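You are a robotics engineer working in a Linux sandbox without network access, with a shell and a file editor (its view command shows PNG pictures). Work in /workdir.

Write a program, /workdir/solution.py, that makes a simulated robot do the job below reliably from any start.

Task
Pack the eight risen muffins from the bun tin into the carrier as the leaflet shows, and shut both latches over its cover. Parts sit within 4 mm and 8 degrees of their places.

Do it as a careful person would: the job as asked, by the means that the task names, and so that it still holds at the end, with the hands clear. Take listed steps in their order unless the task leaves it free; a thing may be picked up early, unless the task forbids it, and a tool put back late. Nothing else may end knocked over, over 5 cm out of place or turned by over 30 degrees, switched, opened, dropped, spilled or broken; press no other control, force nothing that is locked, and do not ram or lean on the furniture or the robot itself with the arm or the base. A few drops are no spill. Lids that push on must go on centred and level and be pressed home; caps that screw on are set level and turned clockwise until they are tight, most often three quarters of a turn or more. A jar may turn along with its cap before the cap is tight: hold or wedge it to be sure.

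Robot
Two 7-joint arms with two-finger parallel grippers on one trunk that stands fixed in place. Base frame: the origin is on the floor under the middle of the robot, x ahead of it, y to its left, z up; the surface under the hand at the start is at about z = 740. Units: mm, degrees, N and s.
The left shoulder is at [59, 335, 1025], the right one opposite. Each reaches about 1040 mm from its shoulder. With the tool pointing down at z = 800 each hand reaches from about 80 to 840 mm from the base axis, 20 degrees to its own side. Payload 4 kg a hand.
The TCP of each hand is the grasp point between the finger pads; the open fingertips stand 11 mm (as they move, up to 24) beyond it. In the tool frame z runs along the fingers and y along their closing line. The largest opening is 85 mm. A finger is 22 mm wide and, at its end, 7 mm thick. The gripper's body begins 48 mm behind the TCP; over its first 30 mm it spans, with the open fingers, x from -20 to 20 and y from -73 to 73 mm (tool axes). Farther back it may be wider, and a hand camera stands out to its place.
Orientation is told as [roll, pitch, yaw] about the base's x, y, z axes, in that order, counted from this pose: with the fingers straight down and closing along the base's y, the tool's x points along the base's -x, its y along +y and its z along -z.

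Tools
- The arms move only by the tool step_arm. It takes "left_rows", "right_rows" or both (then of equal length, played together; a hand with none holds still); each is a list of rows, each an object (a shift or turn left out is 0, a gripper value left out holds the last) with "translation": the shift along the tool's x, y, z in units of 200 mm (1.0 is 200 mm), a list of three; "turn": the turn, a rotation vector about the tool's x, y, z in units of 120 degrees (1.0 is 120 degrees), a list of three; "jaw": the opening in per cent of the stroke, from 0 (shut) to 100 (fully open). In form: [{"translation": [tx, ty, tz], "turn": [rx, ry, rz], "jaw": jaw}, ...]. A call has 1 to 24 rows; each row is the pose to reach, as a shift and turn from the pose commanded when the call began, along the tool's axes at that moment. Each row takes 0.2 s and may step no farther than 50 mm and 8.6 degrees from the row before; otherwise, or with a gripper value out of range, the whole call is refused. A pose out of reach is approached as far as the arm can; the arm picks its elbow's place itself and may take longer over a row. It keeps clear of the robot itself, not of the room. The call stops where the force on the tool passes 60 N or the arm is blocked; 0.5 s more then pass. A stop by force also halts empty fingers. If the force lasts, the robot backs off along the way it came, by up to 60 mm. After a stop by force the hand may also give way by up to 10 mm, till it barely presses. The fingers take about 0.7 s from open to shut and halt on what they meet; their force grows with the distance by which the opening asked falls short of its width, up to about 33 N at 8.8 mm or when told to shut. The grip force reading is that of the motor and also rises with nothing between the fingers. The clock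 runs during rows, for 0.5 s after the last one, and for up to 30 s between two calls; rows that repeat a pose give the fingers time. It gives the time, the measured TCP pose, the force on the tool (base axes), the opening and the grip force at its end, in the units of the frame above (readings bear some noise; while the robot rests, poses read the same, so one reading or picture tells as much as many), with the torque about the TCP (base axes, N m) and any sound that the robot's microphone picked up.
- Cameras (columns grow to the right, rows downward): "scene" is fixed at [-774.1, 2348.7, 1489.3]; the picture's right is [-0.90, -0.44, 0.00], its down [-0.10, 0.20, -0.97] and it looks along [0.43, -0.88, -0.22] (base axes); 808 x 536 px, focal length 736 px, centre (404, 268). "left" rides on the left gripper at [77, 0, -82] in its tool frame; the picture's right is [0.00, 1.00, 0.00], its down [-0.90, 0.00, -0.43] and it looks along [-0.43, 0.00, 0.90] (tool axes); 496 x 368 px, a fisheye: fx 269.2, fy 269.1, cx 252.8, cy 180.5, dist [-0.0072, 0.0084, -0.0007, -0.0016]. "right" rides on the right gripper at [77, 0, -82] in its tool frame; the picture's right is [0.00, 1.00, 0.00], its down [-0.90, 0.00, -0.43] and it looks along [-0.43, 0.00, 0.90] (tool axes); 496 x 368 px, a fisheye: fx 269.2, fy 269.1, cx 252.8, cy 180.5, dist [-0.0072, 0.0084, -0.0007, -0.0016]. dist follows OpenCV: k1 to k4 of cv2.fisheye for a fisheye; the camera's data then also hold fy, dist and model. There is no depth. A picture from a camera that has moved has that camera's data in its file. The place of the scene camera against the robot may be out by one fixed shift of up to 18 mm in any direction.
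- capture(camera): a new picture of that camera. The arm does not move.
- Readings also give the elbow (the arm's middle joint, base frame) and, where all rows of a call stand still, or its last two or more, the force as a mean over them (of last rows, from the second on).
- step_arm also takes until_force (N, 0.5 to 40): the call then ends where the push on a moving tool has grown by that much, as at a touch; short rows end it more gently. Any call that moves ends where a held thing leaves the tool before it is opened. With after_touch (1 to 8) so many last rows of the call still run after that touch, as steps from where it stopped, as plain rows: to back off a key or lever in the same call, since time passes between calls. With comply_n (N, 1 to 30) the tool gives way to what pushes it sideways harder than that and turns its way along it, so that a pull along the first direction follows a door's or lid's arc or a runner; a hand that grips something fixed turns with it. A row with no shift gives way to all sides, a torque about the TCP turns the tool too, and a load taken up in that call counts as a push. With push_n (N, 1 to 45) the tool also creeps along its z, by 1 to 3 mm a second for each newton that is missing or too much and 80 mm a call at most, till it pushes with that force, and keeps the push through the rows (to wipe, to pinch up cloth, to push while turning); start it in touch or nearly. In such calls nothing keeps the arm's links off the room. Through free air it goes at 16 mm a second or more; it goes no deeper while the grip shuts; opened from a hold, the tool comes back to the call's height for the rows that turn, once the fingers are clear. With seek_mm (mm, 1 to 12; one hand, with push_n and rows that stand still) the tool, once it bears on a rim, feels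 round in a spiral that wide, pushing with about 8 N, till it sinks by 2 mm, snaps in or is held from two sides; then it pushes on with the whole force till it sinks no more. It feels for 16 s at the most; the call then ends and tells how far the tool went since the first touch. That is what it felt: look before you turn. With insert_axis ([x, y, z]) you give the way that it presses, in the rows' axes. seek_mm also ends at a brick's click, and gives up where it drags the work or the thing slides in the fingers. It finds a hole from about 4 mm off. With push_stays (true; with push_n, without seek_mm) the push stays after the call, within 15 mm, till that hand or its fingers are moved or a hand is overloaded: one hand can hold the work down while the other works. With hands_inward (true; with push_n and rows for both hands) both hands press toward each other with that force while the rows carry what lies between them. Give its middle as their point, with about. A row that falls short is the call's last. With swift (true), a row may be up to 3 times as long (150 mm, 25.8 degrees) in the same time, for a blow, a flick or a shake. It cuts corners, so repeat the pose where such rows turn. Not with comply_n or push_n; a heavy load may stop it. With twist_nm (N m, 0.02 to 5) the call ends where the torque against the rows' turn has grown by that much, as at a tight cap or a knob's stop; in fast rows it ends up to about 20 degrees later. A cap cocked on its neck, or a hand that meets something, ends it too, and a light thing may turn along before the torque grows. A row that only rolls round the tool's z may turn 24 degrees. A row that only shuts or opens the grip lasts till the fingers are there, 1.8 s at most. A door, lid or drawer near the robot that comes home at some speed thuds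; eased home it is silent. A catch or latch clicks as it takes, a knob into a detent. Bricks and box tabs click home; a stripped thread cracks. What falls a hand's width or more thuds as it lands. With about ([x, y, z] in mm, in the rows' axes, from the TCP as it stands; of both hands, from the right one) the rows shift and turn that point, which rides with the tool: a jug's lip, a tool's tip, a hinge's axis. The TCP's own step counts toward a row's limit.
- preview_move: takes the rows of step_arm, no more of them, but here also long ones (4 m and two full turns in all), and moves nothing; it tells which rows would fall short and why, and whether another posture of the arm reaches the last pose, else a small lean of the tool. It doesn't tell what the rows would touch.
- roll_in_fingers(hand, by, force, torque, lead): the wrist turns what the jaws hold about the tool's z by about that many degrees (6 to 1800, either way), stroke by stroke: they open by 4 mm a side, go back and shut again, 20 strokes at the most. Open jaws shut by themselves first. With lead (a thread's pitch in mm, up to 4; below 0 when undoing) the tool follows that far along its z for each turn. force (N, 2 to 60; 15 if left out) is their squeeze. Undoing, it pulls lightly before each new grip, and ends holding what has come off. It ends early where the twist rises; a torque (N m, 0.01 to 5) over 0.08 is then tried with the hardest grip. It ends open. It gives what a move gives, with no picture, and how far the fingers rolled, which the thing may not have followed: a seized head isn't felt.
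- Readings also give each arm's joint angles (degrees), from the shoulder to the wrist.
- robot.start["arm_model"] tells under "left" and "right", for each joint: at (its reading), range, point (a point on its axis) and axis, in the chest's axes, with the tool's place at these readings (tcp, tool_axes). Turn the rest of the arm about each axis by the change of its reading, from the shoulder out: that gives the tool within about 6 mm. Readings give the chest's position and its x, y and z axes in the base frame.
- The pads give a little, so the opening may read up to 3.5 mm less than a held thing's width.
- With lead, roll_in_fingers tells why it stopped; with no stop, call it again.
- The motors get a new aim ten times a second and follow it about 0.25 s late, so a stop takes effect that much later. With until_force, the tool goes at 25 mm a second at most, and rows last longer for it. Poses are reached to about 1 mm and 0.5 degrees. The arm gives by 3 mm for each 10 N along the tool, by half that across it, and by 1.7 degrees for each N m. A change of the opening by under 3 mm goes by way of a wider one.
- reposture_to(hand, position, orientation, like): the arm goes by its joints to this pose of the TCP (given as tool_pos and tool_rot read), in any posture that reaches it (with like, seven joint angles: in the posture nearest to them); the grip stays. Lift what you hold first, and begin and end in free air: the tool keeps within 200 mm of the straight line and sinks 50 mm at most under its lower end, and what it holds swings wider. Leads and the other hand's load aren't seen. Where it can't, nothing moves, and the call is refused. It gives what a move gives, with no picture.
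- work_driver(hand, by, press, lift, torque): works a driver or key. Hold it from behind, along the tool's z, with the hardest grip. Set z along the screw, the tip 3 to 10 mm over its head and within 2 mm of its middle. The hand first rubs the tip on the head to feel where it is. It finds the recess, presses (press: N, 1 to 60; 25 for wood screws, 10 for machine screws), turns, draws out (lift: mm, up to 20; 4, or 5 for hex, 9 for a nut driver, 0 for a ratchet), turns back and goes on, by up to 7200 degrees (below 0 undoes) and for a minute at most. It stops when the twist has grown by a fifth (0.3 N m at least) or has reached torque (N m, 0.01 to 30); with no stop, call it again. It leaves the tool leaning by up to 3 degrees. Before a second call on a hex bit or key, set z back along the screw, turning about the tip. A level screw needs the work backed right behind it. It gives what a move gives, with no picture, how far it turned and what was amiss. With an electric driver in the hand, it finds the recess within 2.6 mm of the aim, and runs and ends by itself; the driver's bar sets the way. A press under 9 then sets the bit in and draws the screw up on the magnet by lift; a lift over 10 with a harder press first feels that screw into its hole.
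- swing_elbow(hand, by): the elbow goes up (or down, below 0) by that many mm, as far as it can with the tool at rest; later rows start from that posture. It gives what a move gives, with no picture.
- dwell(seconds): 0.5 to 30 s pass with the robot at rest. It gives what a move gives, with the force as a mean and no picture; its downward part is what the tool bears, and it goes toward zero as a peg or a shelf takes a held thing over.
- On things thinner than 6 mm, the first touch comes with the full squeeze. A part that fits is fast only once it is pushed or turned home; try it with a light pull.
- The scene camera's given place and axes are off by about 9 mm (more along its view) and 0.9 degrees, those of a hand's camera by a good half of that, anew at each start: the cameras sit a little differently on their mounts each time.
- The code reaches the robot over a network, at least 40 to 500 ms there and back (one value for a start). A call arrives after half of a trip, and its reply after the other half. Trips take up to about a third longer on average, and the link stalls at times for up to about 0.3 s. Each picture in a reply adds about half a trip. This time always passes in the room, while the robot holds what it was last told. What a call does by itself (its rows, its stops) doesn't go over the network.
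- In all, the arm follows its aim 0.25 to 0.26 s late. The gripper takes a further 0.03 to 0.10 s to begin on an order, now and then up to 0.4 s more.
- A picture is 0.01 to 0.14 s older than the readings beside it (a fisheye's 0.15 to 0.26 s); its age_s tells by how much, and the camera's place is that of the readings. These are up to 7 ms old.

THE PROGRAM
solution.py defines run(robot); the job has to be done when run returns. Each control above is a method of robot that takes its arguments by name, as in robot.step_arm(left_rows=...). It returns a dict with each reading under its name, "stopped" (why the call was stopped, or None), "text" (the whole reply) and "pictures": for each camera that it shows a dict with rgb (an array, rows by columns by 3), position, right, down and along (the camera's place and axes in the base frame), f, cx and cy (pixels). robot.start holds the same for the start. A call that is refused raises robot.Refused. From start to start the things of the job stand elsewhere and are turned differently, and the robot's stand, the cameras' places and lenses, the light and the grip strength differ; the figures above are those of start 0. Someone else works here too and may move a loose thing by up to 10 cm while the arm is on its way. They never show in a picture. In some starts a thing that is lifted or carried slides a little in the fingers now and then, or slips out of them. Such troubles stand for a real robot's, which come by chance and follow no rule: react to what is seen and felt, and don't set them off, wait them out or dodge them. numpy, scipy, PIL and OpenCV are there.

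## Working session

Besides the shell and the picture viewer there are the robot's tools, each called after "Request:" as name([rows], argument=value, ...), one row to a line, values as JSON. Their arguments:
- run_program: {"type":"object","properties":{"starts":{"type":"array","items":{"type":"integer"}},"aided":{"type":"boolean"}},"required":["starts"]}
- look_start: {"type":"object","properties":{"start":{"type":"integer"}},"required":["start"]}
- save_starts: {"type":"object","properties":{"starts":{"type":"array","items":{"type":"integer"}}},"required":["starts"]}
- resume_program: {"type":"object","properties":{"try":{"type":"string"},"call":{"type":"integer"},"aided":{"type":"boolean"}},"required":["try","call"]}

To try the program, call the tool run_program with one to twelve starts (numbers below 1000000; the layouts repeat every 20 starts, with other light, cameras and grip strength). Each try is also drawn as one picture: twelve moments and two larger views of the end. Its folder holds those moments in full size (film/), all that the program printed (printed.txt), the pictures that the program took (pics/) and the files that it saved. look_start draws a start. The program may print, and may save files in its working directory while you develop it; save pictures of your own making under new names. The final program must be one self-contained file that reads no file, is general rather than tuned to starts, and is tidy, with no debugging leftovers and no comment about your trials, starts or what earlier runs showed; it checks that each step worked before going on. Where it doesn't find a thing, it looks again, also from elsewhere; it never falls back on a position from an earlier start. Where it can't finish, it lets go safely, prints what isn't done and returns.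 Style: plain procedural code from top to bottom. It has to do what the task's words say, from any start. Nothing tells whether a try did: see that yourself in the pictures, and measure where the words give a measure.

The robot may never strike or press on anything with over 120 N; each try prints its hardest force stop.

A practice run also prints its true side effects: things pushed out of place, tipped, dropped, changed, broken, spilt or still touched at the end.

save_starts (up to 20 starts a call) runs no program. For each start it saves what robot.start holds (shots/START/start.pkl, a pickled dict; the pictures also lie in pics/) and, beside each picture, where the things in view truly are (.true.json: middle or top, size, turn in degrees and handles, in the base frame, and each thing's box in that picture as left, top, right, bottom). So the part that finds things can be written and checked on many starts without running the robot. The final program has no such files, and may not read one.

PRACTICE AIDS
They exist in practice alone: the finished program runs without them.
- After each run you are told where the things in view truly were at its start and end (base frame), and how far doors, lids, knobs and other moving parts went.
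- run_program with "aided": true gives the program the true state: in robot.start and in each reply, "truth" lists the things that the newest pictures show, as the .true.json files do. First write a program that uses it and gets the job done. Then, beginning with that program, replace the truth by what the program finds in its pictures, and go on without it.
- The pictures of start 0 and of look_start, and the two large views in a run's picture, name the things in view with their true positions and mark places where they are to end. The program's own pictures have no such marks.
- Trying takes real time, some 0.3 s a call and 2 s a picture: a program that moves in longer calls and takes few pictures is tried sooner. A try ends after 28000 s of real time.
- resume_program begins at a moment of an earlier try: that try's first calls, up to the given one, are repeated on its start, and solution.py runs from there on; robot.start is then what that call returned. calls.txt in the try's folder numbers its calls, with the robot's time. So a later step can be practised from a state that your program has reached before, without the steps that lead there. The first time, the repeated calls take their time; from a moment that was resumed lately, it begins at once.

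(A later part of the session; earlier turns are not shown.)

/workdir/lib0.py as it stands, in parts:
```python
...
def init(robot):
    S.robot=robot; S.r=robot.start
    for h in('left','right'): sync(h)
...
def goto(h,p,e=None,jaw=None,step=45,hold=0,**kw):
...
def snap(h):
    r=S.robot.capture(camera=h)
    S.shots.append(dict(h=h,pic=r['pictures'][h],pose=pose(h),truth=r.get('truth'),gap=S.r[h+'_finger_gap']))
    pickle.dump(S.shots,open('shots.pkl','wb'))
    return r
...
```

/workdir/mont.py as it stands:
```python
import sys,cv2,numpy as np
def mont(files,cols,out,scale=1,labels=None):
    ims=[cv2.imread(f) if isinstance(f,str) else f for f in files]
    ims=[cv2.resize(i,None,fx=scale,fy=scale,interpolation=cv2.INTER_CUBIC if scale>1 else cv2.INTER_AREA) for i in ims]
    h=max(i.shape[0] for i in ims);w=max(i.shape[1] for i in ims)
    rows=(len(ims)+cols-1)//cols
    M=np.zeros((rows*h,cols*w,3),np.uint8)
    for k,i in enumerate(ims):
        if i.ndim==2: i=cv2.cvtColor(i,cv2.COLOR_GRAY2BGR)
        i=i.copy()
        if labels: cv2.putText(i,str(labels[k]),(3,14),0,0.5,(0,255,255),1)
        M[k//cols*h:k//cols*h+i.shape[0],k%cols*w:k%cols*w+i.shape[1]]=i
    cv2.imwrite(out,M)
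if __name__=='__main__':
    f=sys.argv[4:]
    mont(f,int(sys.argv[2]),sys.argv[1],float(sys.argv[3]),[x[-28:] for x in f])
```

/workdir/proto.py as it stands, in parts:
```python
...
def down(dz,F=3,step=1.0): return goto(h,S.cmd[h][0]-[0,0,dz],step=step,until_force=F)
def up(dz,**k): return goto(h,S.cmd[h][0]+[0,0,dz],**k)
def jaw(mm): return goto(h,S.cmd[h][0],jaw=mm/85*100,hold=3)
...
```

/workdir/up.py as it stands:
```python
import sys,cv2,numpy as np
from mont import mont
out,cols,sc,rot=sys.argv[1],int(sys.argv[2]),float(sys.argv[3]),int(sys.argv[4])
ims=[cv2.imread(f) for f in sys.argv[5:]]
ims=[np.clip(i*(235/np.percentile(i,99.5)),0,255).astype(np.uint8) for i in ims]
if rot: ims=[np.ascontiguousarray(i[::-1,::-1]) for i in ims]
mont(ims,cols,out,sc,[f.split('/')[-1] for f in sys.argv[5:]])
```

View /workdir/v/a.png

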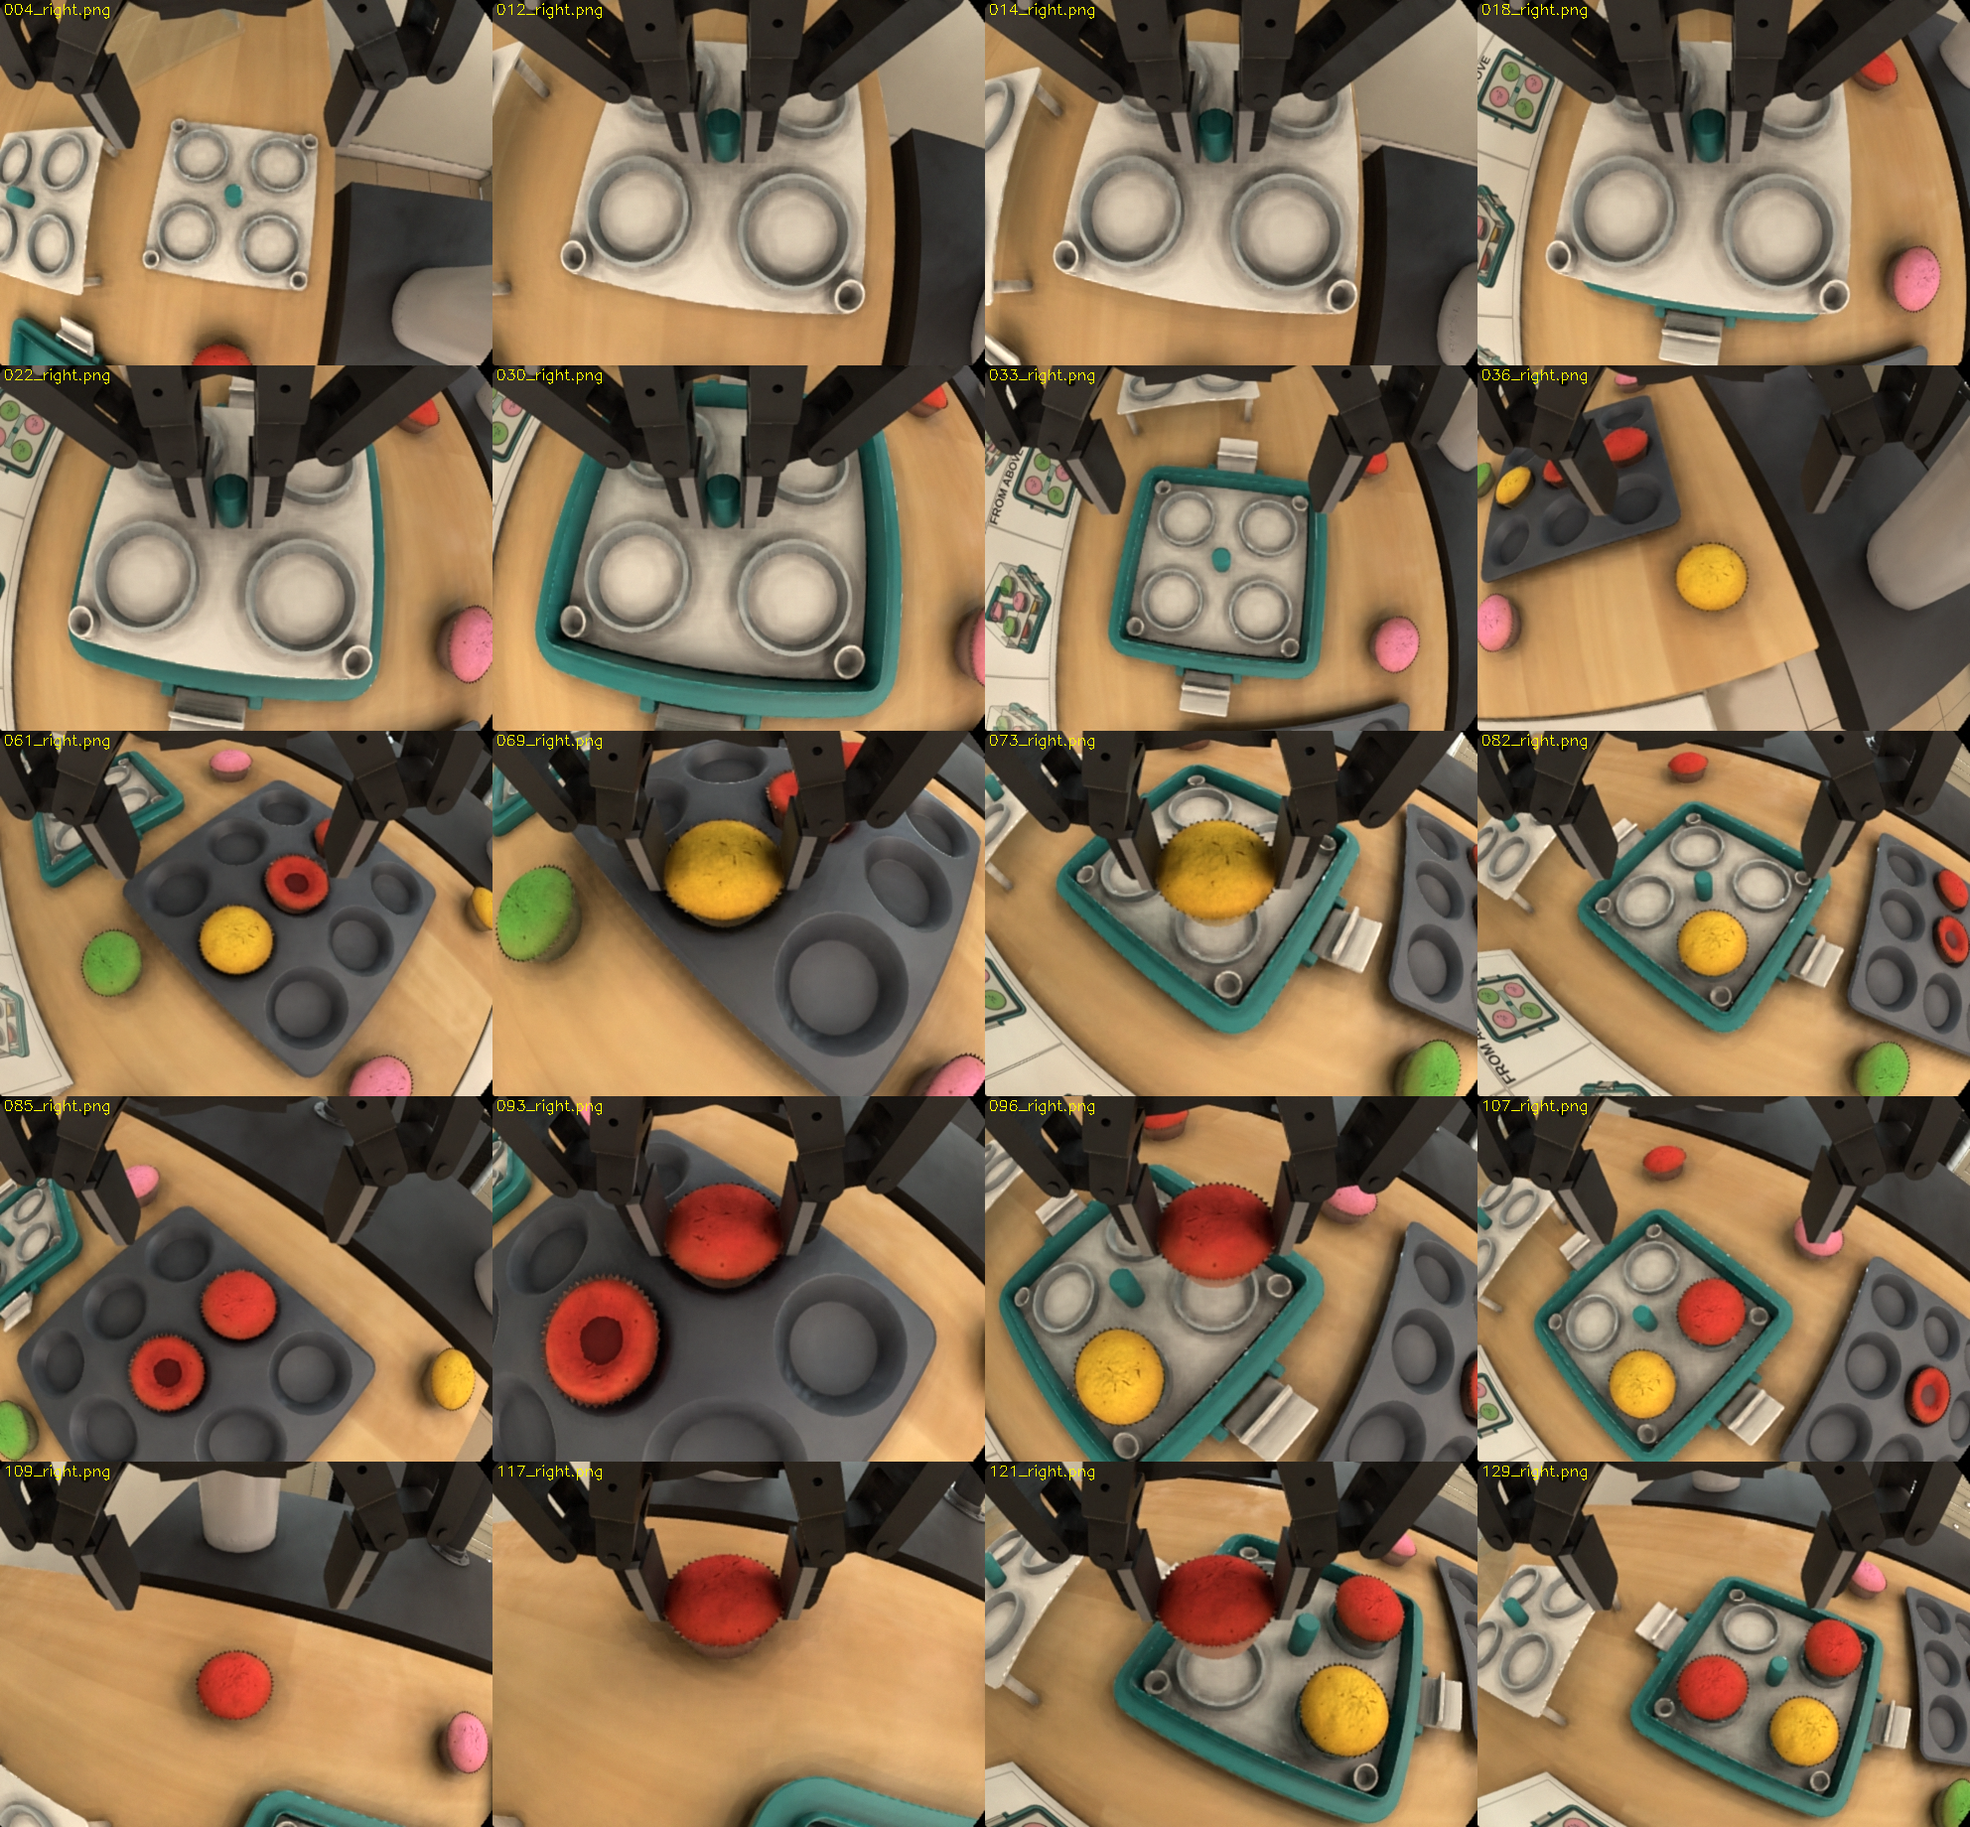

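```bash
cd /workdir; python3 - <<'E'
s=open('proto.py').read()
s=s[:s.index('def run')]
open('proto_lib.py','w').write(s)
E
cat lib0.py proto_lib.py > solution.py; cat >> solution.py <<'E'
def run(robot):
    init(robot)
    B=(440,-151.2,80.9)
    up(60)
    e=(0,0,131-180)
    goto(h,[421.4,-671,980],e,hold=1); snap(h)
    goto(h,[421.4,-671,900],jaw=55); down(30,4,3); jaw(0); snap(h)
    up(40); snap(h); up(80)
    e=(0,0,80.9-180)
    goto(h,[*B[:2],990],e,hold=1); snap(h)
    goto(h,[*B[:2],930],hold=1); snap(h)
    goto(h,[*B[:2],903],hold=1); snap(h)
    down(30,4); snap(h); jaw(45); up(100,jaw=100,hold=1); snap(h)
    robot.capture(camera='scene')
E
```

```text
(no output)
```

Request:
resume_program(try="runs/006_start0", call=213, aided=true)

```text
start 0: the program ran to its end; ended at 315 s after 22 calls; force stops 0; side effects: none; picture: runs/007_start0/film.png
truly, at the start (base frame, mm): carrier base middle [439.0, -152.0, 751.0], turned 81.0 degrees; flat deck middle [280.0, -431.0, 756.0], turned -91.0 degrees; legged deck middle [479.0, -392.0, 779.0], turned -86.0 degrees; small red muffin middle [297.0, 115.0, 759.0], turned -35.0 degrees; small yellow muffin middle [247.0, 286.0, 756.0], turned 131.0 degrees; small red muffin middle [271.0, -271.0, 756.0], turned 150.0 degrees; small yellow muffin middle [443.0, 115.0, 759.0], turned 106.0 degrees; small green muffin middle [604.0, 178.0, 756.0], turned -168.0 degrees; small pink muffin middle [277.0, -62.0, 756.0], turned -160.0 degrees; small green muffin middle [527.0, 59.0, 756.0], turned -77.0 degrees; small pink muffin middle [455.0, 277.0, 756.0], turned 122.0 degrees; carrier cover middle [421.0, -671.0, 801.0], turned 131.0 degrees; sunken muffin middle [370.0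, 115.0, 755.0], turned 12.0 degrees; bun tin middle [370.0, 115.0, 748.0], turned -90.0 degrees; carrier left latch middle [421.0, -265.0, 755.0], turned to 65.0 degrees (shut 0.0, open 65.0); carrier leaflet middle [705.0, -110.0, 873.0], turned -95.0 degrees
truly, at the end (base frame, mm): carrier base middle [460.0, -164.0, 751.0], turned 80.0 degrees; flat deck middle [460.0, -165.0, 760.0], turned -99.0 degrees; legged deck middle [391.0, -459.0, 779.0], turned -51.0 degrees; small red muffin middle [426.0, -120.0, 763.0], turned -47.0 degrees; small yellow muffin middle [260.0, 279.0, 756.0], turned 121.0 degrees; small red muffin middle [490.0, -210.0, 763.0], turned 150.0 degrees; small yellow muffin middle [503.0, -133.0, 763.0], turned 88.0 degrees; small green muffin middle [604.0, 178.0, 756.0], turned -168.0 degrees; small pink muffin middle [277.0, -62.0, 756.0], turned -160.0 degrees; small green muffin middle [527.0, 59.0, 756.0], turned -77.0 degrees; small pink muffin middle [455.0, 277.0, 756.0], turned 122.0 degrees; carrier cover middle [440.0, -149.0, 823.0], turned 81.0 degrees; carrier right latch middle [480.0, -51.0, 755.0], turned to 65.0 degrees (shut 0.0, open 65.0); carrier left latch middle [441.0, -277.0, 755.0], turned to 65.0 degrees (shut 0.0, open 65.0); carrier leaflet middle [705.0, -110.0, 873.0], turned -95.0 degrees; sunken muffin middle [374.0, 115.0, 755.0], turned 13.0 degrees
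truly, parts that move: carrier left latch turns from 0 (shut) to 65 (open) degrees: 65 at the start, 65 to 65 on the way, 65 at the end; carrier right latch turns from 0 (shut) to 65 (open) degrees: 65 at the start, 65 to 65 on the way, 65 at the end
r goto 289.1 at [521.5, -402.6, 990.3] [0.0, 0.2, -149.3] err [ 0.1 -0.1  0.7] F [-0.2, 0.9, -0.3] [0.01, 0.03, 0.01] gap 85.2 0.0 j7 33.4 
r goto 292.6 at [420.4, -670.2, 978.5] [0.1, -0.2, -48.9] err [-1.   0.8 -1.5] F [0.4, 0.5, 0.1] [0.02, 0.03, 0.02] gap 85.2 0.1 j7 158.2 
r goto 294.1 at [420.0, -671.7, 897.3] [0.0, -0.2, -48.9] err [-1.4 -0.7 -2.7] F [0.2, 0.3, -0.1] [0.0, 0.01, -0.04] gap 47.5 0.0 j7 155.2 
r goto 296.8 at [421.0, -672.3, 871.1] [0.0, -0.2, -48.9] err [-0.4 -1.3  1.1] F [-0.5, 1.1, 0.2] [0.03, 0.02, 0.03] gap 47.5 0.0 j7 154.0 
r goto 298.7 at [421.0, -672.2, 871.2] [0.0, -0.2, -49.0] err [-0.4 -1.2  1.2] F [-0.6, -0.9, 0.5] [0.18, 0.02, -0.03] gap 16.1 33.1 j7 154.0 
r goto 300.0 at [422.8, -670.9, 909.4] [0.0, -0.2, -48.9] err [ 1.4  0.1 -0.6] F [0.0, 0.2, -2.4] [0.02, 0.03, 0.01] gap 16.1 33.0 j7 155.4 
r goto 301.4 at [420.9, -673.9, 988.7] [0.0, -0.1, -48.9] err [-0.5 -2.9 -1.3] F [-0.4, -0.9, -3.2] [0.04, -0.01, 0.02] gap 16.1 33.0 j7 158.8 
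r goto 304.8 at [443.1, -154.4, 989.1] [0.1, 0.0, -98.9] err [ 3.1 -3.2 -0.9] F [0.6, -0.1, -2.7] [0.01, 0.0, 0.0] gap 16.1 32.8 j7 42.2 
r goto 306.4 at [439.5, -151.8, 930.5] [-0.1, -0.1, -98.9] err [-0.5 -0.6  0.5] F [0.0, 0.5, -1.4] [0.0, 0.02, 0.01] gap 16.1 32.7 j7 38.8 
r goto 307.9 at [439.5, -150.7, 903.6] [0.0, -0.1, -99.0] err [-0.5  0.5  0.6] F [0.1, 0.9, -2.1] [-0.01, -0.09, -0.02] gap 16.1 33.0 j7 37.0 
r goto 310.9 at [440.0, -150.8, 895.5] [0.6, -0.3, -99.1] err [ 0.   0.4 16.5] F [1.0, 0.2, -1.1] [0.04, -0.22, -0.03] gap 16.1 33.0 j7 35.9 ['stopped in row 10 (right hand): the force on the tool changed by as much as was asked; the']
  RESYNC
r goto 313.2 at [440.1, -150.9, 895.6] [-0.1, -0.2, -99.1] err [ 0.1 -0.1  0.1] F [-1.0, -0.7, 0.4] [0.0, 0.0, 0.01] gap 45.2 0.1 j7 36.6 
r goto 314.7 at [439.0, -152.3, 995.0] [-0.1, -0.1, -99.1] err [-1.  -1.5 -0.5] F [0.1, -1.1, -0.2] [-0.01, 0.0, -0.03] gap 85.1 0.0 j7 42.2
```

View /workdir/runs/007_start0/film.png

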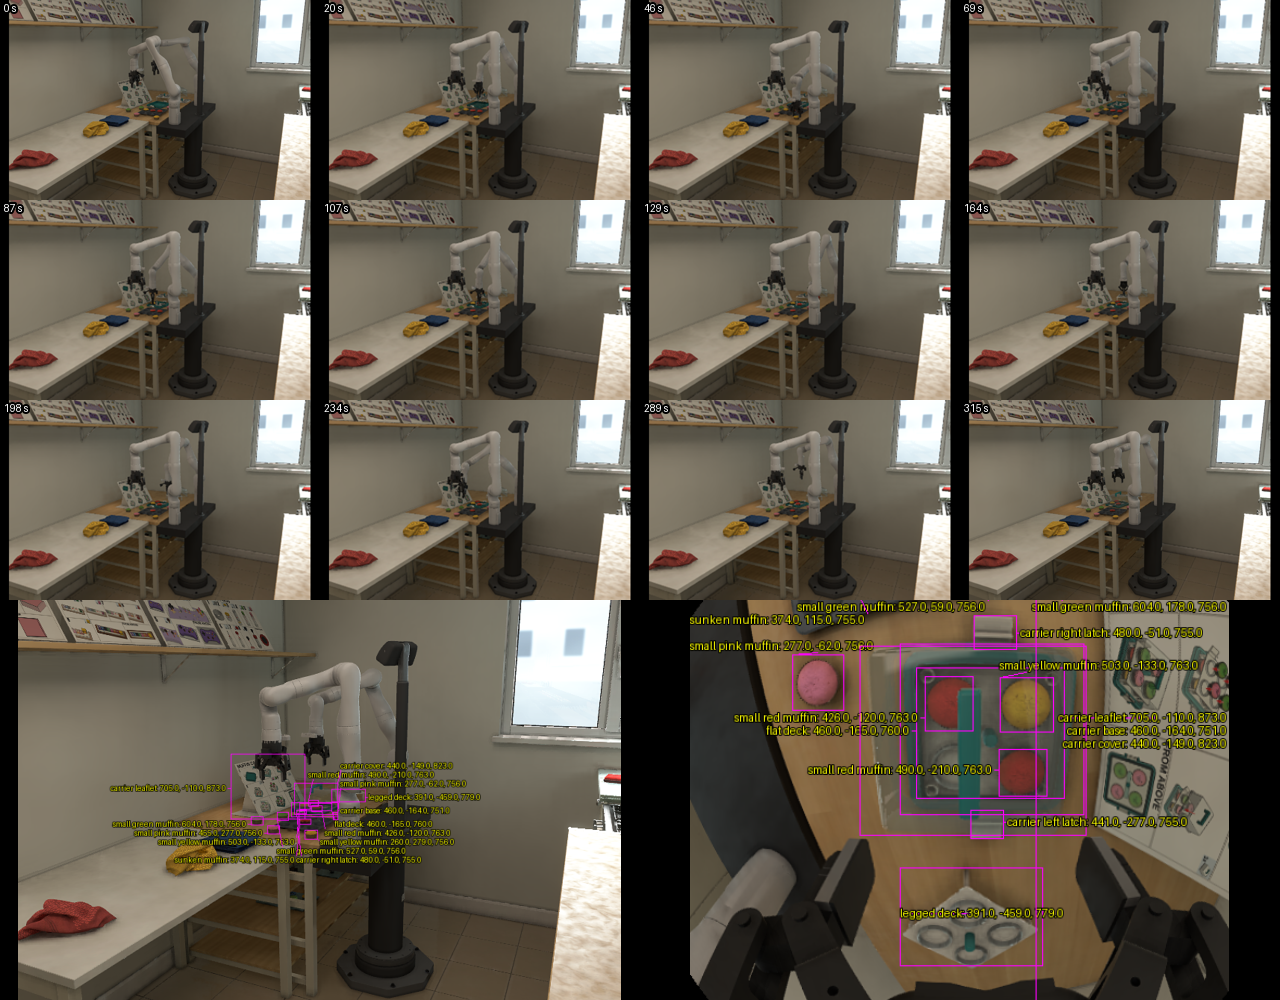

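```bash
cd /workdir; head -5 runs/007*/calls.txt; tail -3 runs/007*/calls.txt; tail -3 runs/006*/calls.txt; ls runs/007*/pics runs/007*/film; python3 up.py v/a.png 4 1 1 $(ls runs/007*/pics/*_right.png)
```

```text
1 3.9 s step_arm
2 7.2 s step_arm
3 7.3 s capture
4 8.5 s step_arm
5 9.4 s step_arm
233 314.7 s step_arm
234 314.9 s capture
235 315.3 s capture
212 275.0 s step_arm
213 276.7 s step_arm
214 276.9 s capture
runs/007_start0/film:
00_0s.png
01_20s.png
02_46s.png
03_69s.png
04_87s.png
05_107s.png
06_129s.png
07_164s.png
08_198s.png
09_234s.png
10_289s.png
11_315s.png

runs/007_start0/pics:
251_right.json
251_right.png
255_right.json
255_right.png
257_right.json
257_right.png
261_right.json
261_right.png
263_right.json
263_right.png
265_right.json
265_right.png
267_right.json
267_right.png
270_right.json
270_right.png
271_scene.json
271_scene.png
```

View /workdir/v/a.png

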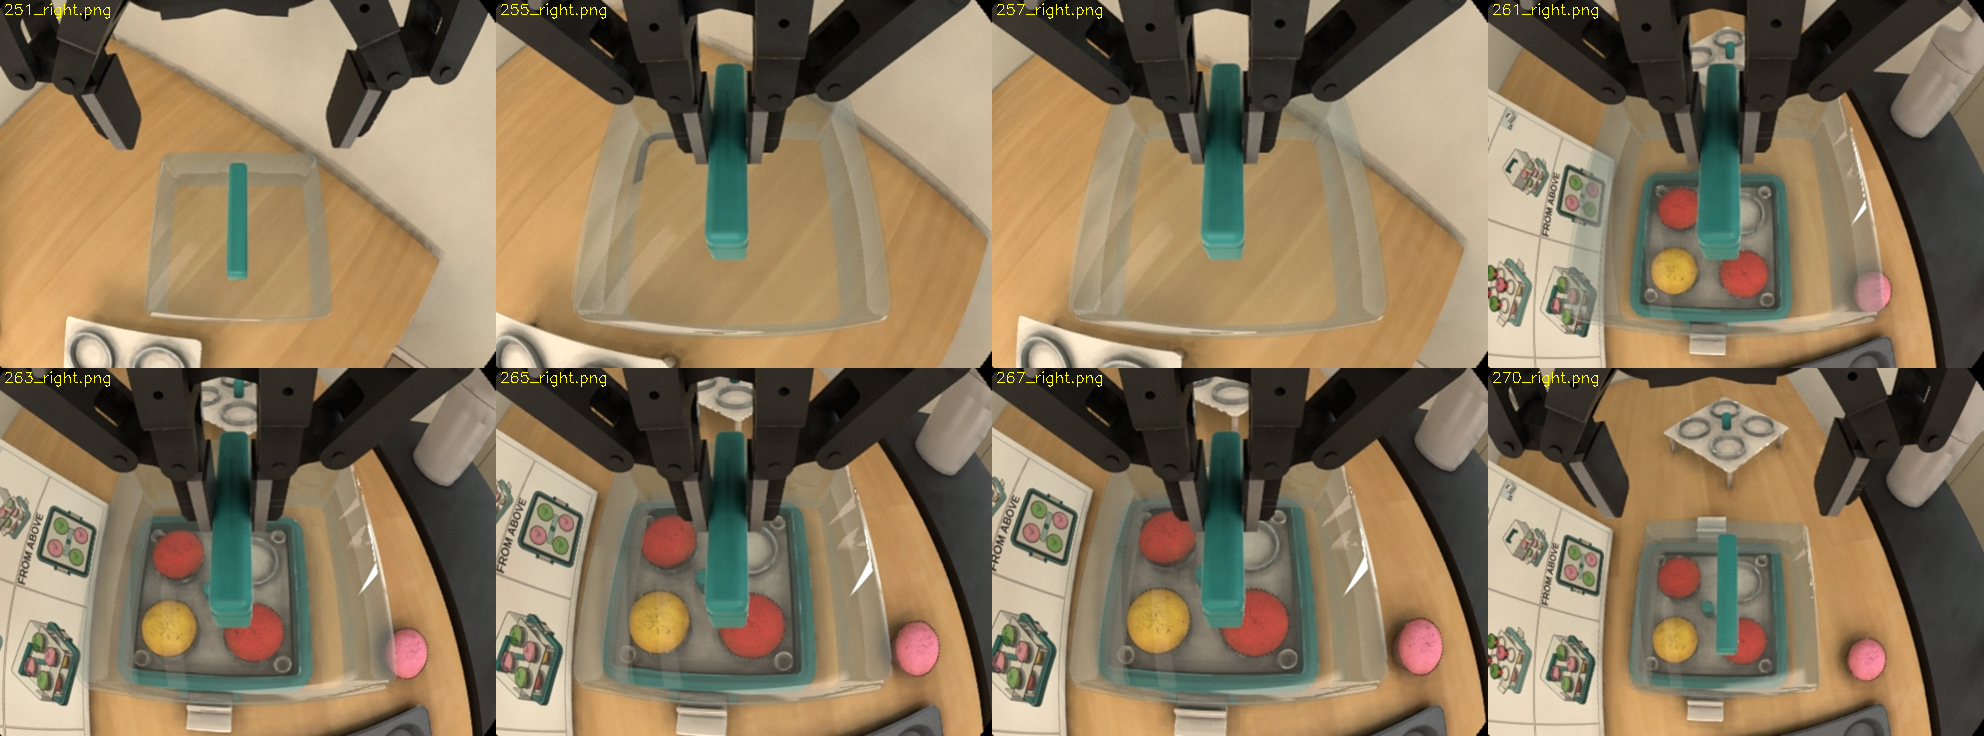

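```bash
cd /workdir; cat lib0.py proto_lib.py > solution.py; cat >> solution.py <<'E'
def run(robot):
    init(robot)
    goto('left',[280,560,1060],[0,0,90]); 
    B=(439.3,-151.6,80.9)
    e=(0,0,131-180)
    goto(h,[421.4,-671,980],e)
    goto(h,[421.4,-671,900],jaw=55); down(30,4,3); jaw(0)
    up(120)
    e=(0,0,80.9-180)
    goto(h,[*B[:2],990],e)
    goto(h,[*B[:2],903],hold=1); snap(h)
    down(35,4); snap(h); jaw(45); up(100,jaw=100,hold=1); snap(h)
    a=np.radians(B[2]); u=np.array([np.cos(a),np.sin(a),0]); C=np.array([*B[:2],0])
    at=lambda th,sg,x=0:C+sg*u*(100.3+33*np.sin(np.radians(th))+1.5*np.cos(np.radians(th))+11+x)+[0,0,747+33*np.cos(np.radians(th))-11+24]
    for sg,yaw in [(1,-99.1),(-1,-279.1)]:
        goto(h,at(65,sg,6)+[0,0,200],(0,0,yaw),jaw=0)
        goto(h,at(65,sg,6)+[0,0,80],hold=1); snap(h)
        down(80,4,5); snap(h)
        for th in [65,55,45,35,25,18,12,8,4,0,-4,-8]:
            goto(h,at(th,sg),step=3,hold=2)
            if th in(35,12,0,-8):
                r=snap(h); print([(t['name'],t['centre'],t.get('now')) for t in r['truth'] if 'carrier' in t['name']])
        goto(h,at(0,sg,25)); up(100,jaw=100,hold=1); snap(h); up(80)
    goto(h,[*B[:2],1000],hold=1); snap(h)
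E
```

```text
(no output)
```

Request:
run_program(starts=[0], aided=true)

```text
start 0: the program ran to its end; ended at 97 s after 66 calls; force stops 0; side effects: none; picture: runs/008_start0/film.png
truly, at the start (base frame, mm): carrier base middle [439.0, -152.0, 751.0], turned 81.0 degrees; flat deck middle [280.0, -431.0, 756.0], turned -91.0 degrees; legged deck middle [479.0, -392.0, 779.0], turned -86.0 degrees; small red muffin middle [297.0, 115.0, 759.0], turned -35.0 degrees; small yellow muffin middle [247.0, 286.0, 756.0], turned 131.0 degrees; small red muffin middle [271.0, -271.0, 756.0], turned 150.0 degrees; small yellow muffin middle [443.0, 115.0, 759.0], turned 106.0 degrees; small green muffin middle [604.0, 178.0, 756.0], turned -168.0 degrees; small pink muffin middle [277.0, -62.0, 756.0], turned -160.0 degrees; small green muffin middle [527.0, 59.0, 756.0], turned -77.0 degrees; small pink muffin middle [455.0, 277.0, 756.0], turned 122.0 degrees; carrier cover middle [421.0, -671.0, 801.0], turned 131.0 degrees; sunken muffin middle [370.0, 115.0, 755.0], turned 12.0 degrees; bun tin middle [370.0, 115.0, 748.0], turned -90.0 degrees; carrier left latch middle [421.0, -265.0, 755.0], turned to 65.0 degrees (shut 0.0, open 65.0); carrier leaflet middle [705.0, -110.0, 873.0], turned -95.0 degrees
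truly, at the end (base frame, mm): carrier base middle [440.0, -147.0, 751.0], turned 81.0 degrees; flat deck middle [280.0, -431.0, 756.0], turned -91.0 degrees; legged deck middle [479.0, -392.0, 779.0], turned -86.0 degrees; small red muffin middle [300.0, 117.0, 759.0], turned -37.0 degrees; small yellow muffin middle [247.0, 286.0, 756.0], turned 131.0 degrees; small red muffin middle [271.0, -271.0, 756.0], turned 150.0 degrees; small yellow muffin middle [446.0, 111.0, 759.0], turned 104.0 degrees; small green muffin middle [604.0, 178.0, 756.0], turned -168.0 degrees; small pink muffin middle [277.0, -62.0, 756.0], turned -160.0 degrees; small green muffin middle [527.0, 59.0, 756.0], turned -77.0 degrees; small pink muffin middle [455.0, 277.0, 756.0], turned 122.0 degrees; carrier cover middle [440.0, -148.0, 817.0], turned 81.0 degrees; carrier left latch middle [424.0, -245.0, 763.0], turned to -0.0 degrees (shut 0.0, open 65.0); carrier right latch middle [456.0, -49.0, 763.0], turned to -0.0 degrees (shut 0.0, open 65.0); carrier leaflet middle [705.0, -110.0, 873.0], turned -95.0 degrees; sunken muffin middle [373.0, 114.0, 755.0], turned 10.0 degrees
truly, parts that move: carrier left latch turns from 0 (shut) to 65 (open) degrees: 65 at the start, -0 to 65 on the way, -0 at the end; carrier right latch turns from 0 (shut) to 65 (open) degrees: 65 at the start, -0 to 65 on the way, -0 at the end
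', [705.0, -110.0, 873.0], None)]
r goto 80.5 at [419.1, -278.4, 790.2] [-0.2, -0.1, 80.8] err [-0.2 -1.8  0.3] F [0.0, -0.3, 0.3] [0.0, -0.01, 0.0] gap 0.0 26.4 j7 -105.2 
r goto 82.0 at [419.6, -274.8, 791.2] [-0.2, -0.1, 80.8] err [-0.3 -1.8 -0.2] F [0.4, 0.3, -0.1] [0.04, 0.0, 0.03] gap 0.0 26.9 j7 -105.7 
r goto 83.5 at [419.9, -270.9, 792.6] [-0.2, -0.1, 80.8] err [-0.5 -1.2  0.3] F [0.0, -0.2, 0.3] [0.01, 0.0, -0.01] gap 0.0 26.0 j7 -106.2 
[('carrier base', [439.0, -151.0, 751.0], None), ('carrier cover', [440.0, -151.0, 817.0], None), ('carrier left latch', [423.0, -252.0, 763.0], 13.6), ('carrier right latch', [456.0, -52.0, 763.0], -0.0), ('carrier leaflet', [705.0, -110.0, 873.0], None)]
r goto 85.2 at [419.8, -268.5, 793.4] [-0.2, -0.1, 80.8] err [-0.9 -1.   0.7] F [-0.4, 0.8, 0.4] [0.03, -0.01, 0.03] gap 0.0 26.4 j7 -106.5 ['heard: click']
r goto 86.5 at [420.3, -266.8, 793.5] [-0.2, -0.1, 80.8] err [-0.8 -1.6  0.6] F [-1.0, 0.5, 0.4] [0.0, 0.0, -0.01] gap 0.0 26.7 j7 -106.7 
r goto 87.9 at [421.3, -264.3, 794.8] [-0.2, -0.1, 80.8] err [-0.2 -1.3  1.8] F [0.7, -1.5, -0.4] [0.01, 0.01, 0.0] gap 0.0 26.4 j7 -107.0 
[('carrier base', [439.0, -151.0, 751.0], None), ('carrier cover', [440.0, -151.0, 817.0], None), ('carrier left latch', [423.0, -249.0, 763.0], 0.1), ('carrier right latch', [456.0, -52.0, 763.0], 0.0), ('carrier leaflet', [705.0, -110.0, 873.0], None)]
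r goto 89.5 at [421.3, -261.6, 793.4] [-0.2, 0.0, 80.8] err [-0.5 -0.9  0.5] F [0.0, -1.3, 0.0] [0.0, 0.0, -0.01] gap 0.0 23.7 j7 -107.3 
r goto 90.8 at [421.7, -259.3, 793.5] [-0.2, -0.1, 80.8] err [-0.5 -0.9  0.8] F [-0.5, -0.5, 0.0] [-0.01, -0.03, 0.0] gap 0.0 23.2 j7 -107.6 
[('carrier base', [440.0, -147.0, 751.0], None), ('carrier cover', [440.0, -148.0, 817.0], None), ('carrier left latch', [424.0, -245.0, 763.0], -0.0), ('carrier right latch', [456.0, -49.0, 763.0], -0.0), ('carrier leaflet', [705.0, -110.0, 873.0], None)]
r goto 92.1 at [417.7, -288.3, 795.4] [-0.2, -0.2, 80.8] err [ 0.2 -0.6  2.4] F [0.0, -0.2, 0.0] [0.06, 0.03, 0.0] gap 0.0 26.8 j7 -105.0 
r goto 93.6 at [416.3, -288.9, 893.0] [-0.2, 0.1, 80.7] err [-1.2 -1.2  0. ] F [-0.3, 0.2, -0.4] [0.02, 0.01, 0.02] gap 85.0 0.1 j7 -105.2 
r goto 95.1 at [418.8, -289.3, 975.5] [-0.3, 0.1, 80.8] err [ 1.3 -1.6  2.5] F [0.7, -0.3, -0.7] [0.01, 0.02, 0.02] gap 85.0 0.0 j7 -105.2 
r goto 96.8 at [435.6, -149.1, 1000.8] [-0.1, 0.2, 80.8] err [-3.7  2.5  0.8] F [-0.2, -0.2, -0.1] [-0.04, -0.05, 0.01] gap 85.0 0.1 j7 -125.9
```

```bash
cd /workdir; sed 's/r goto //; s/stopped in row/ST/; s/(right hand).*//; s/carrier //g; s/\.0,/,/g; s/ j7 [-0-9.]*//' runs/008*/printed.txt | grep -v RESYNC | cut -c1-200 | tail -n +9; F=($(ls runs/008*/pics/*_right.png)); python3 up.py v/a.png 4 1 1 ${F[@]:2:9} ${F[@]:16:3}
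```

```text
25.6 at [439.9, -151.9, 885.6] [0.1, 0, -99.0] err [ 0.6 -0.3  6.6] F [-0.2, -0.1, 0.6] [0.22, -0.13, 0.08] gap 16.0 32.6 ['ST 19 
27.9 at [439.9, -151.9, 885.5] [0.1, 0, -99.0] err [ 0.   0.  -0.1] F [0.1, -1.5, -0.2] [-0.01, 0, -0.03] gap 45.3 0.0 
29.4 at [440.5, -152.5, 983.1] [0.1, 0, -99.0] err [ 0.6 -0.6 -2.5] F [-0.9, 0.2, 0.1] [0.01, 0, -0.02] gap 85.1 0.1 
31.4 at [459.9, -3.4, 972.7] [-0.3, -0.1, -99.1] err [-2.8  2.2 -1.2] F [0, 0.6, 0.2] [-0.01, -0.02, 0.01] gap 0.0 23.5 
32.9 at [462.8, -6.5, 853.2] [-0.2, 0, -99.1] err [ 0.1 -0.9 -0.7] F [-0.2, 0.7, 0.0] [0.04, -0.02, -0.01] gap 0.0 22.9 
37.3 at [462, -4.1, 779.9] [-0.3, 0, -99.1] err [-0.7  1.5  6. ] F [-0.2, -0.9, 0.4] [-0.01, 0.02, 0.0] gap 0.0 23.1 ['ST 16 
39.6 at [461.8, -8.9, 779.6] [-0.1, 0.6, -99.0] err [0.1 2.6 5.7] F [-1.4, 3.5, 7.2] [0.17, 0.01, -0.01] gap 0.0 23.0 
41.1 at [461, -14.7, 779.8] [-0.2, 0, -99.1] err [-0.3 -0.5  0.9] F [0, -0.5, 0.2] [0, 0.01, -0.02] gap 0.0 23.0 
42.6 at [460.8, -18, 783.9] [-0.2, 0.1, -99.1] err [ 0.  -0.4  0.6] F [-0.4, 1.3, -0.9] [0, -0.01, 0.05] gap 0.0 23.1 
44.2 at [460.1, -22.4, 787.3] [-0.2, 0, -99.1] err [ 0.  -0.6  0.3] F [-0.4, -0.7, 0.8] [-0.01, 0, 0.0] gap 0.0 23.7 
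[('base', [438, -157, 751.0], None), ('cover', [439, -157, 817.0], None), ('right latch', [456, -48, 760.0], 41.5), ('left latch', [420, -270, 755.0], 65.0)]
46.0 at [459.3, -28.1, 790.0] [-0.2, 0, -99.1] err [-0.  -1.5  0.1] F [0.2, -0.5, 0.1] [-0.02, 0, 0.02] gap 0.0 23.3 
47.5 at [459.5, -30.8, 792.6] [-0.2, 0, -99.1] err [ 0.8 -0.6  1.2] F [0.4, -0.5, 0.0] [0.01, -0.03, 0.0] gap 0.0 23.0 
49.1 at [458.7, -34.4, 793.5] [-0.2, 0, -99.1] err [ 0.5 -0.9  1.2] F [-0.5, -1, 0.1] [-0.01, -0.02, 0.0] gap 0.0 23.7 
[('base', [438, -157, 751.0], None), ('cover', [439, -157, 817.0], None), ('right latch', [455, -54, 763.0], 18.3), ('left latch', [420, -270, 755.0], 65.0)]
50.7 at [458.8, -36.7, 793.4] [-0.2, 0, -99.1] err [ 0.9 -1.   0.7] F [0.8, -0.3, 1.0] [0.01, 0, 0.02] gap 0.0 23.4 
52.1 at [457.8, -39.1, 793.3] [-0.2, 0, -99.1] err [ 0.3 -1.1  0.4] F [0, -0.1, -0.9] [0, 0.04, -0.01] gap 0.0 23.1 ['heard: click']
53.4 at [457.7, -41.5, 794.3] [-0.2, 0, -99.1] err [ 0.6 -1.3  1.3] F [0.5, 0.9, 0.2] [0, -0.02, -0.01] gap 0.0 24.0 
[('base', [438, -157, 751.0], None), ('cover', [439, -157, 817.0], None), ('right latch', [454, -59, 763.0], 0.1), ('left latch', [420, -270, 755.0], 65.0)]
55.0 at [456.8, -44.1, 794.4] [-0.2, 0, -99.1] err [ 0.  -1.6  1.5] F [0.2, -0.3, -0.4] [0.02, 0.02, -0.01] gap 0.0 23.5 
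56.4 at [456.6, -45.7, 793.4] [-0.2, 0.1, -99.1] err [ 0.2 -0.9  0.7] F [-0.2, 1.3, -0.4] [0.01, -0.01, -0.04] gap 0.0 23.1 
[('base', [438, -158, 751.0], None), ('cover', [439, -158, 817.0], None), ('right latch', [454, -60, 763.0], -0.0), ('left latch', [420, -271, 755.0], 65.0)]
57.7 at [461.4, -17.1, 793.4] [-0.2, -0.1, -99.2] err [ 0.3 -1.6  0.4] F [0.2, -0.5, 0.1] [-0.03, 0.01, 0.0] gap 0.0 23.7 
59.3 at [461.8, -18, 895.1] [-0.3, 0, -99.0] err [ 0.7 -2.5  2.1] F [0.1, 0.9, 0.4] [-0.04, 0, 0.01] gap 85.2 0.0 
60.8 at [461.6, -15.8, 976.3] [-0.1, 0.2, -99.1] err [ 0.5 -0.3  3.3] F [0.4, -0.4, -0.7] [0, 0.02, -0.03] gap 85.2 0.1 
66.4 at [416.1, -300.2, 973.7] [-0.1, -0.1, 80.7] err [ 0.2 -2.6 -0.2] F [0, 0.9, -0.2] [-0.02, 0.02, 0.0] gap 0.0 26.5 
68.0 at [415.4, -299.1, 855.0] [-0.2, -0.1, 80.8] err [-0.5 -1.5  1.1] F [0.4, -0.2, 0.2] [0.01, -0.03, 0.03] gap 0.0 26.9 
72.2 at [415.3, -299.3, 774.1] [-0.1, -0.1, 80.8] err [-0.6 -1.7  0.2] F [0.3, -0.2, 0.3] [-0.05, 0.01, -0.01] gap 0.0 26.4 
74.1 at [416.3, -293.7, 775.2] [-0.2, -0.1, 80.8] err [-0.6 -2.   1.3] F [-0.8, 0.1, 0.4] [-0.02, 0.02, 0.02] gap 0.0 23.2 
75.6 at [417.1, -290.3, 780.3] [-0.2, -0.1, 80.8] err [-0.2 -1.3  1.4] F [0.3, -0.1, -1.5] [0, -0.01, -0.02] gap 0.0 26.1 
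77.1 at [417.4, -286.4, 783.8] [-0.2, -0.1, 80.8] err [-0.4 -0.8  0.5] F [0.3, -0.1, 0.9] [0.04, -0.02, 0.01] gap 0.0 26.7 
78.6 at [417.8, -283.5, 787.7] [-0.2, -0.1, 80.8] err [-0.7 -2.1  0.7] F [0.2, -0.7, 0.5] [0.02, 0.02, -0.01] gap 0.0 26.5 
[('base', [439, -151, 751.0], None), ('cover', [440, -151, 817.0], None), ('left latch', [422, -259, 760.0], 38.1), ('right latch', [456, -52, 763.0], -0.0), ('leaflet', [705, -110, 873.0], None)]
80.5 at [419.1, -278.4, 790.2] [-0.2, -0.1, 80.8] err [-0.2 -1.8  0.3] F [0, -0.3, 0.3] [0, -0.01, 0.0] gap 0.0 26.4 
82.0 at [419.6, -274.8, 791.2] [-0.2, -0.1, 80.8] err [-0.3 -1.8 -0.2] F [0.4, 0.3, -0.1] [0.04, 0, 0.03] gap 0.0 26.9 
83.5 at [419.9, -270.9, 792.6] [-0.2, -0.1, 80.8] err [-0.5 -1.2  0.3] F [0, -0.2, 0.3] [0.01, 0, -0.01] gap 0.0 26.0 
[('base', [439, -151, 751.0], None), ('cover', [440, -151, 817.0], None), ('left latch', [423, -252, 763.0], 13.6), ('right latch', [456, -52, 763.0], -0.0), ('leaflet', [705, -110, 873.0], None)]
85.2 at [419.8, -268.5, 793.4] [-0.2, -0.1, 80.8] err [-0.9 -1.   0.7] F [-0.4, 0.8, 0.4] [0.03, -0.01, 0.03] gap 0.0 26.4 ['heard: click']
86.5 at [420.3, -266.8, 793.5] [-0.2, -0.1, 80.8] err [-0.8 -1.6  0.6] F [-1, 0.5, 0.4] [0, 0, -0.01] gap 0.0 26.7 
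87.9 at [421.3, -264.3, 794.8] [-0.2, -0.1, 80.8] err [-0.2 -1.3  1.8] F [0.7, -1.5, -0.4] [0.01, 0.01, 0.0] gap 0.0 26.4 
[('base', [439, -151, 751.0], None), ('cover', [440, -151, 817.0], None), ('left latch', [423, -249, 763.0], 0.1), ('right latch', [456, -52, 763.0], 0.0), ('leaflet', [705, -110, 873.0], None)]
89.5 at [421.3, -261.6, 793.4] [-0.2, 0, 80.8] err [-0.5 -0.9  0.5] F [0, -1.3, 0.0] [0, 0, -0.01] gap 0.0 23.7 
90.8 at [421.7, -259.3, 793.5] [-0.2, -0.1, 80.8] err [-0.5 -0.9  0.8] F [-0.5, -0.5, 0.0] [-0.01, -0.03, 0.0] gap 0.0 23.2 
[('base', [440, -147, 751.0], None), ('cover', [440, -148, 817.0], None), ('left latch', [424, -245, 763.0], -0.0), ('right latch', [456, -49, 763.0], -0.0), ('leaflet', [705, -110, 873.0], None)]
92.1 at [417.7, -288.3, 795.4] [-0.2, -0.2, 80.8] err [ 0.2 -0.6  2.4] F [0, -0.2, 0.0] [0.06, 0.03, 0.0] gap 0.0 26.8 
93.6 at [416.3, -288.9, 893.0] [-0.2, 0.1, 80.7] err [-1.2 -1.2  0. ] F [-0.3, 0.2, -0.4] [0.02, 0.01, 0.02] gap 85.0 0.1 
95.1 at [418.8, -289.3, 975.5] [-0.3, 0.1, 80.8] err [ 1.3 -1.6  2.5] F [0.7, -0.3, -0.7] [0.01, 0.02, 0.02] gap 85.0 0.0 
96.8 at [435.6, -149.1, 1000.8] [-0.1, 0.2, 80.8] err [-3.7  2.5  0.8] F [-0.2, -0.2, -0.1] [-0.04, -0.05, 0.01] gap 85.0 0.1 
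```

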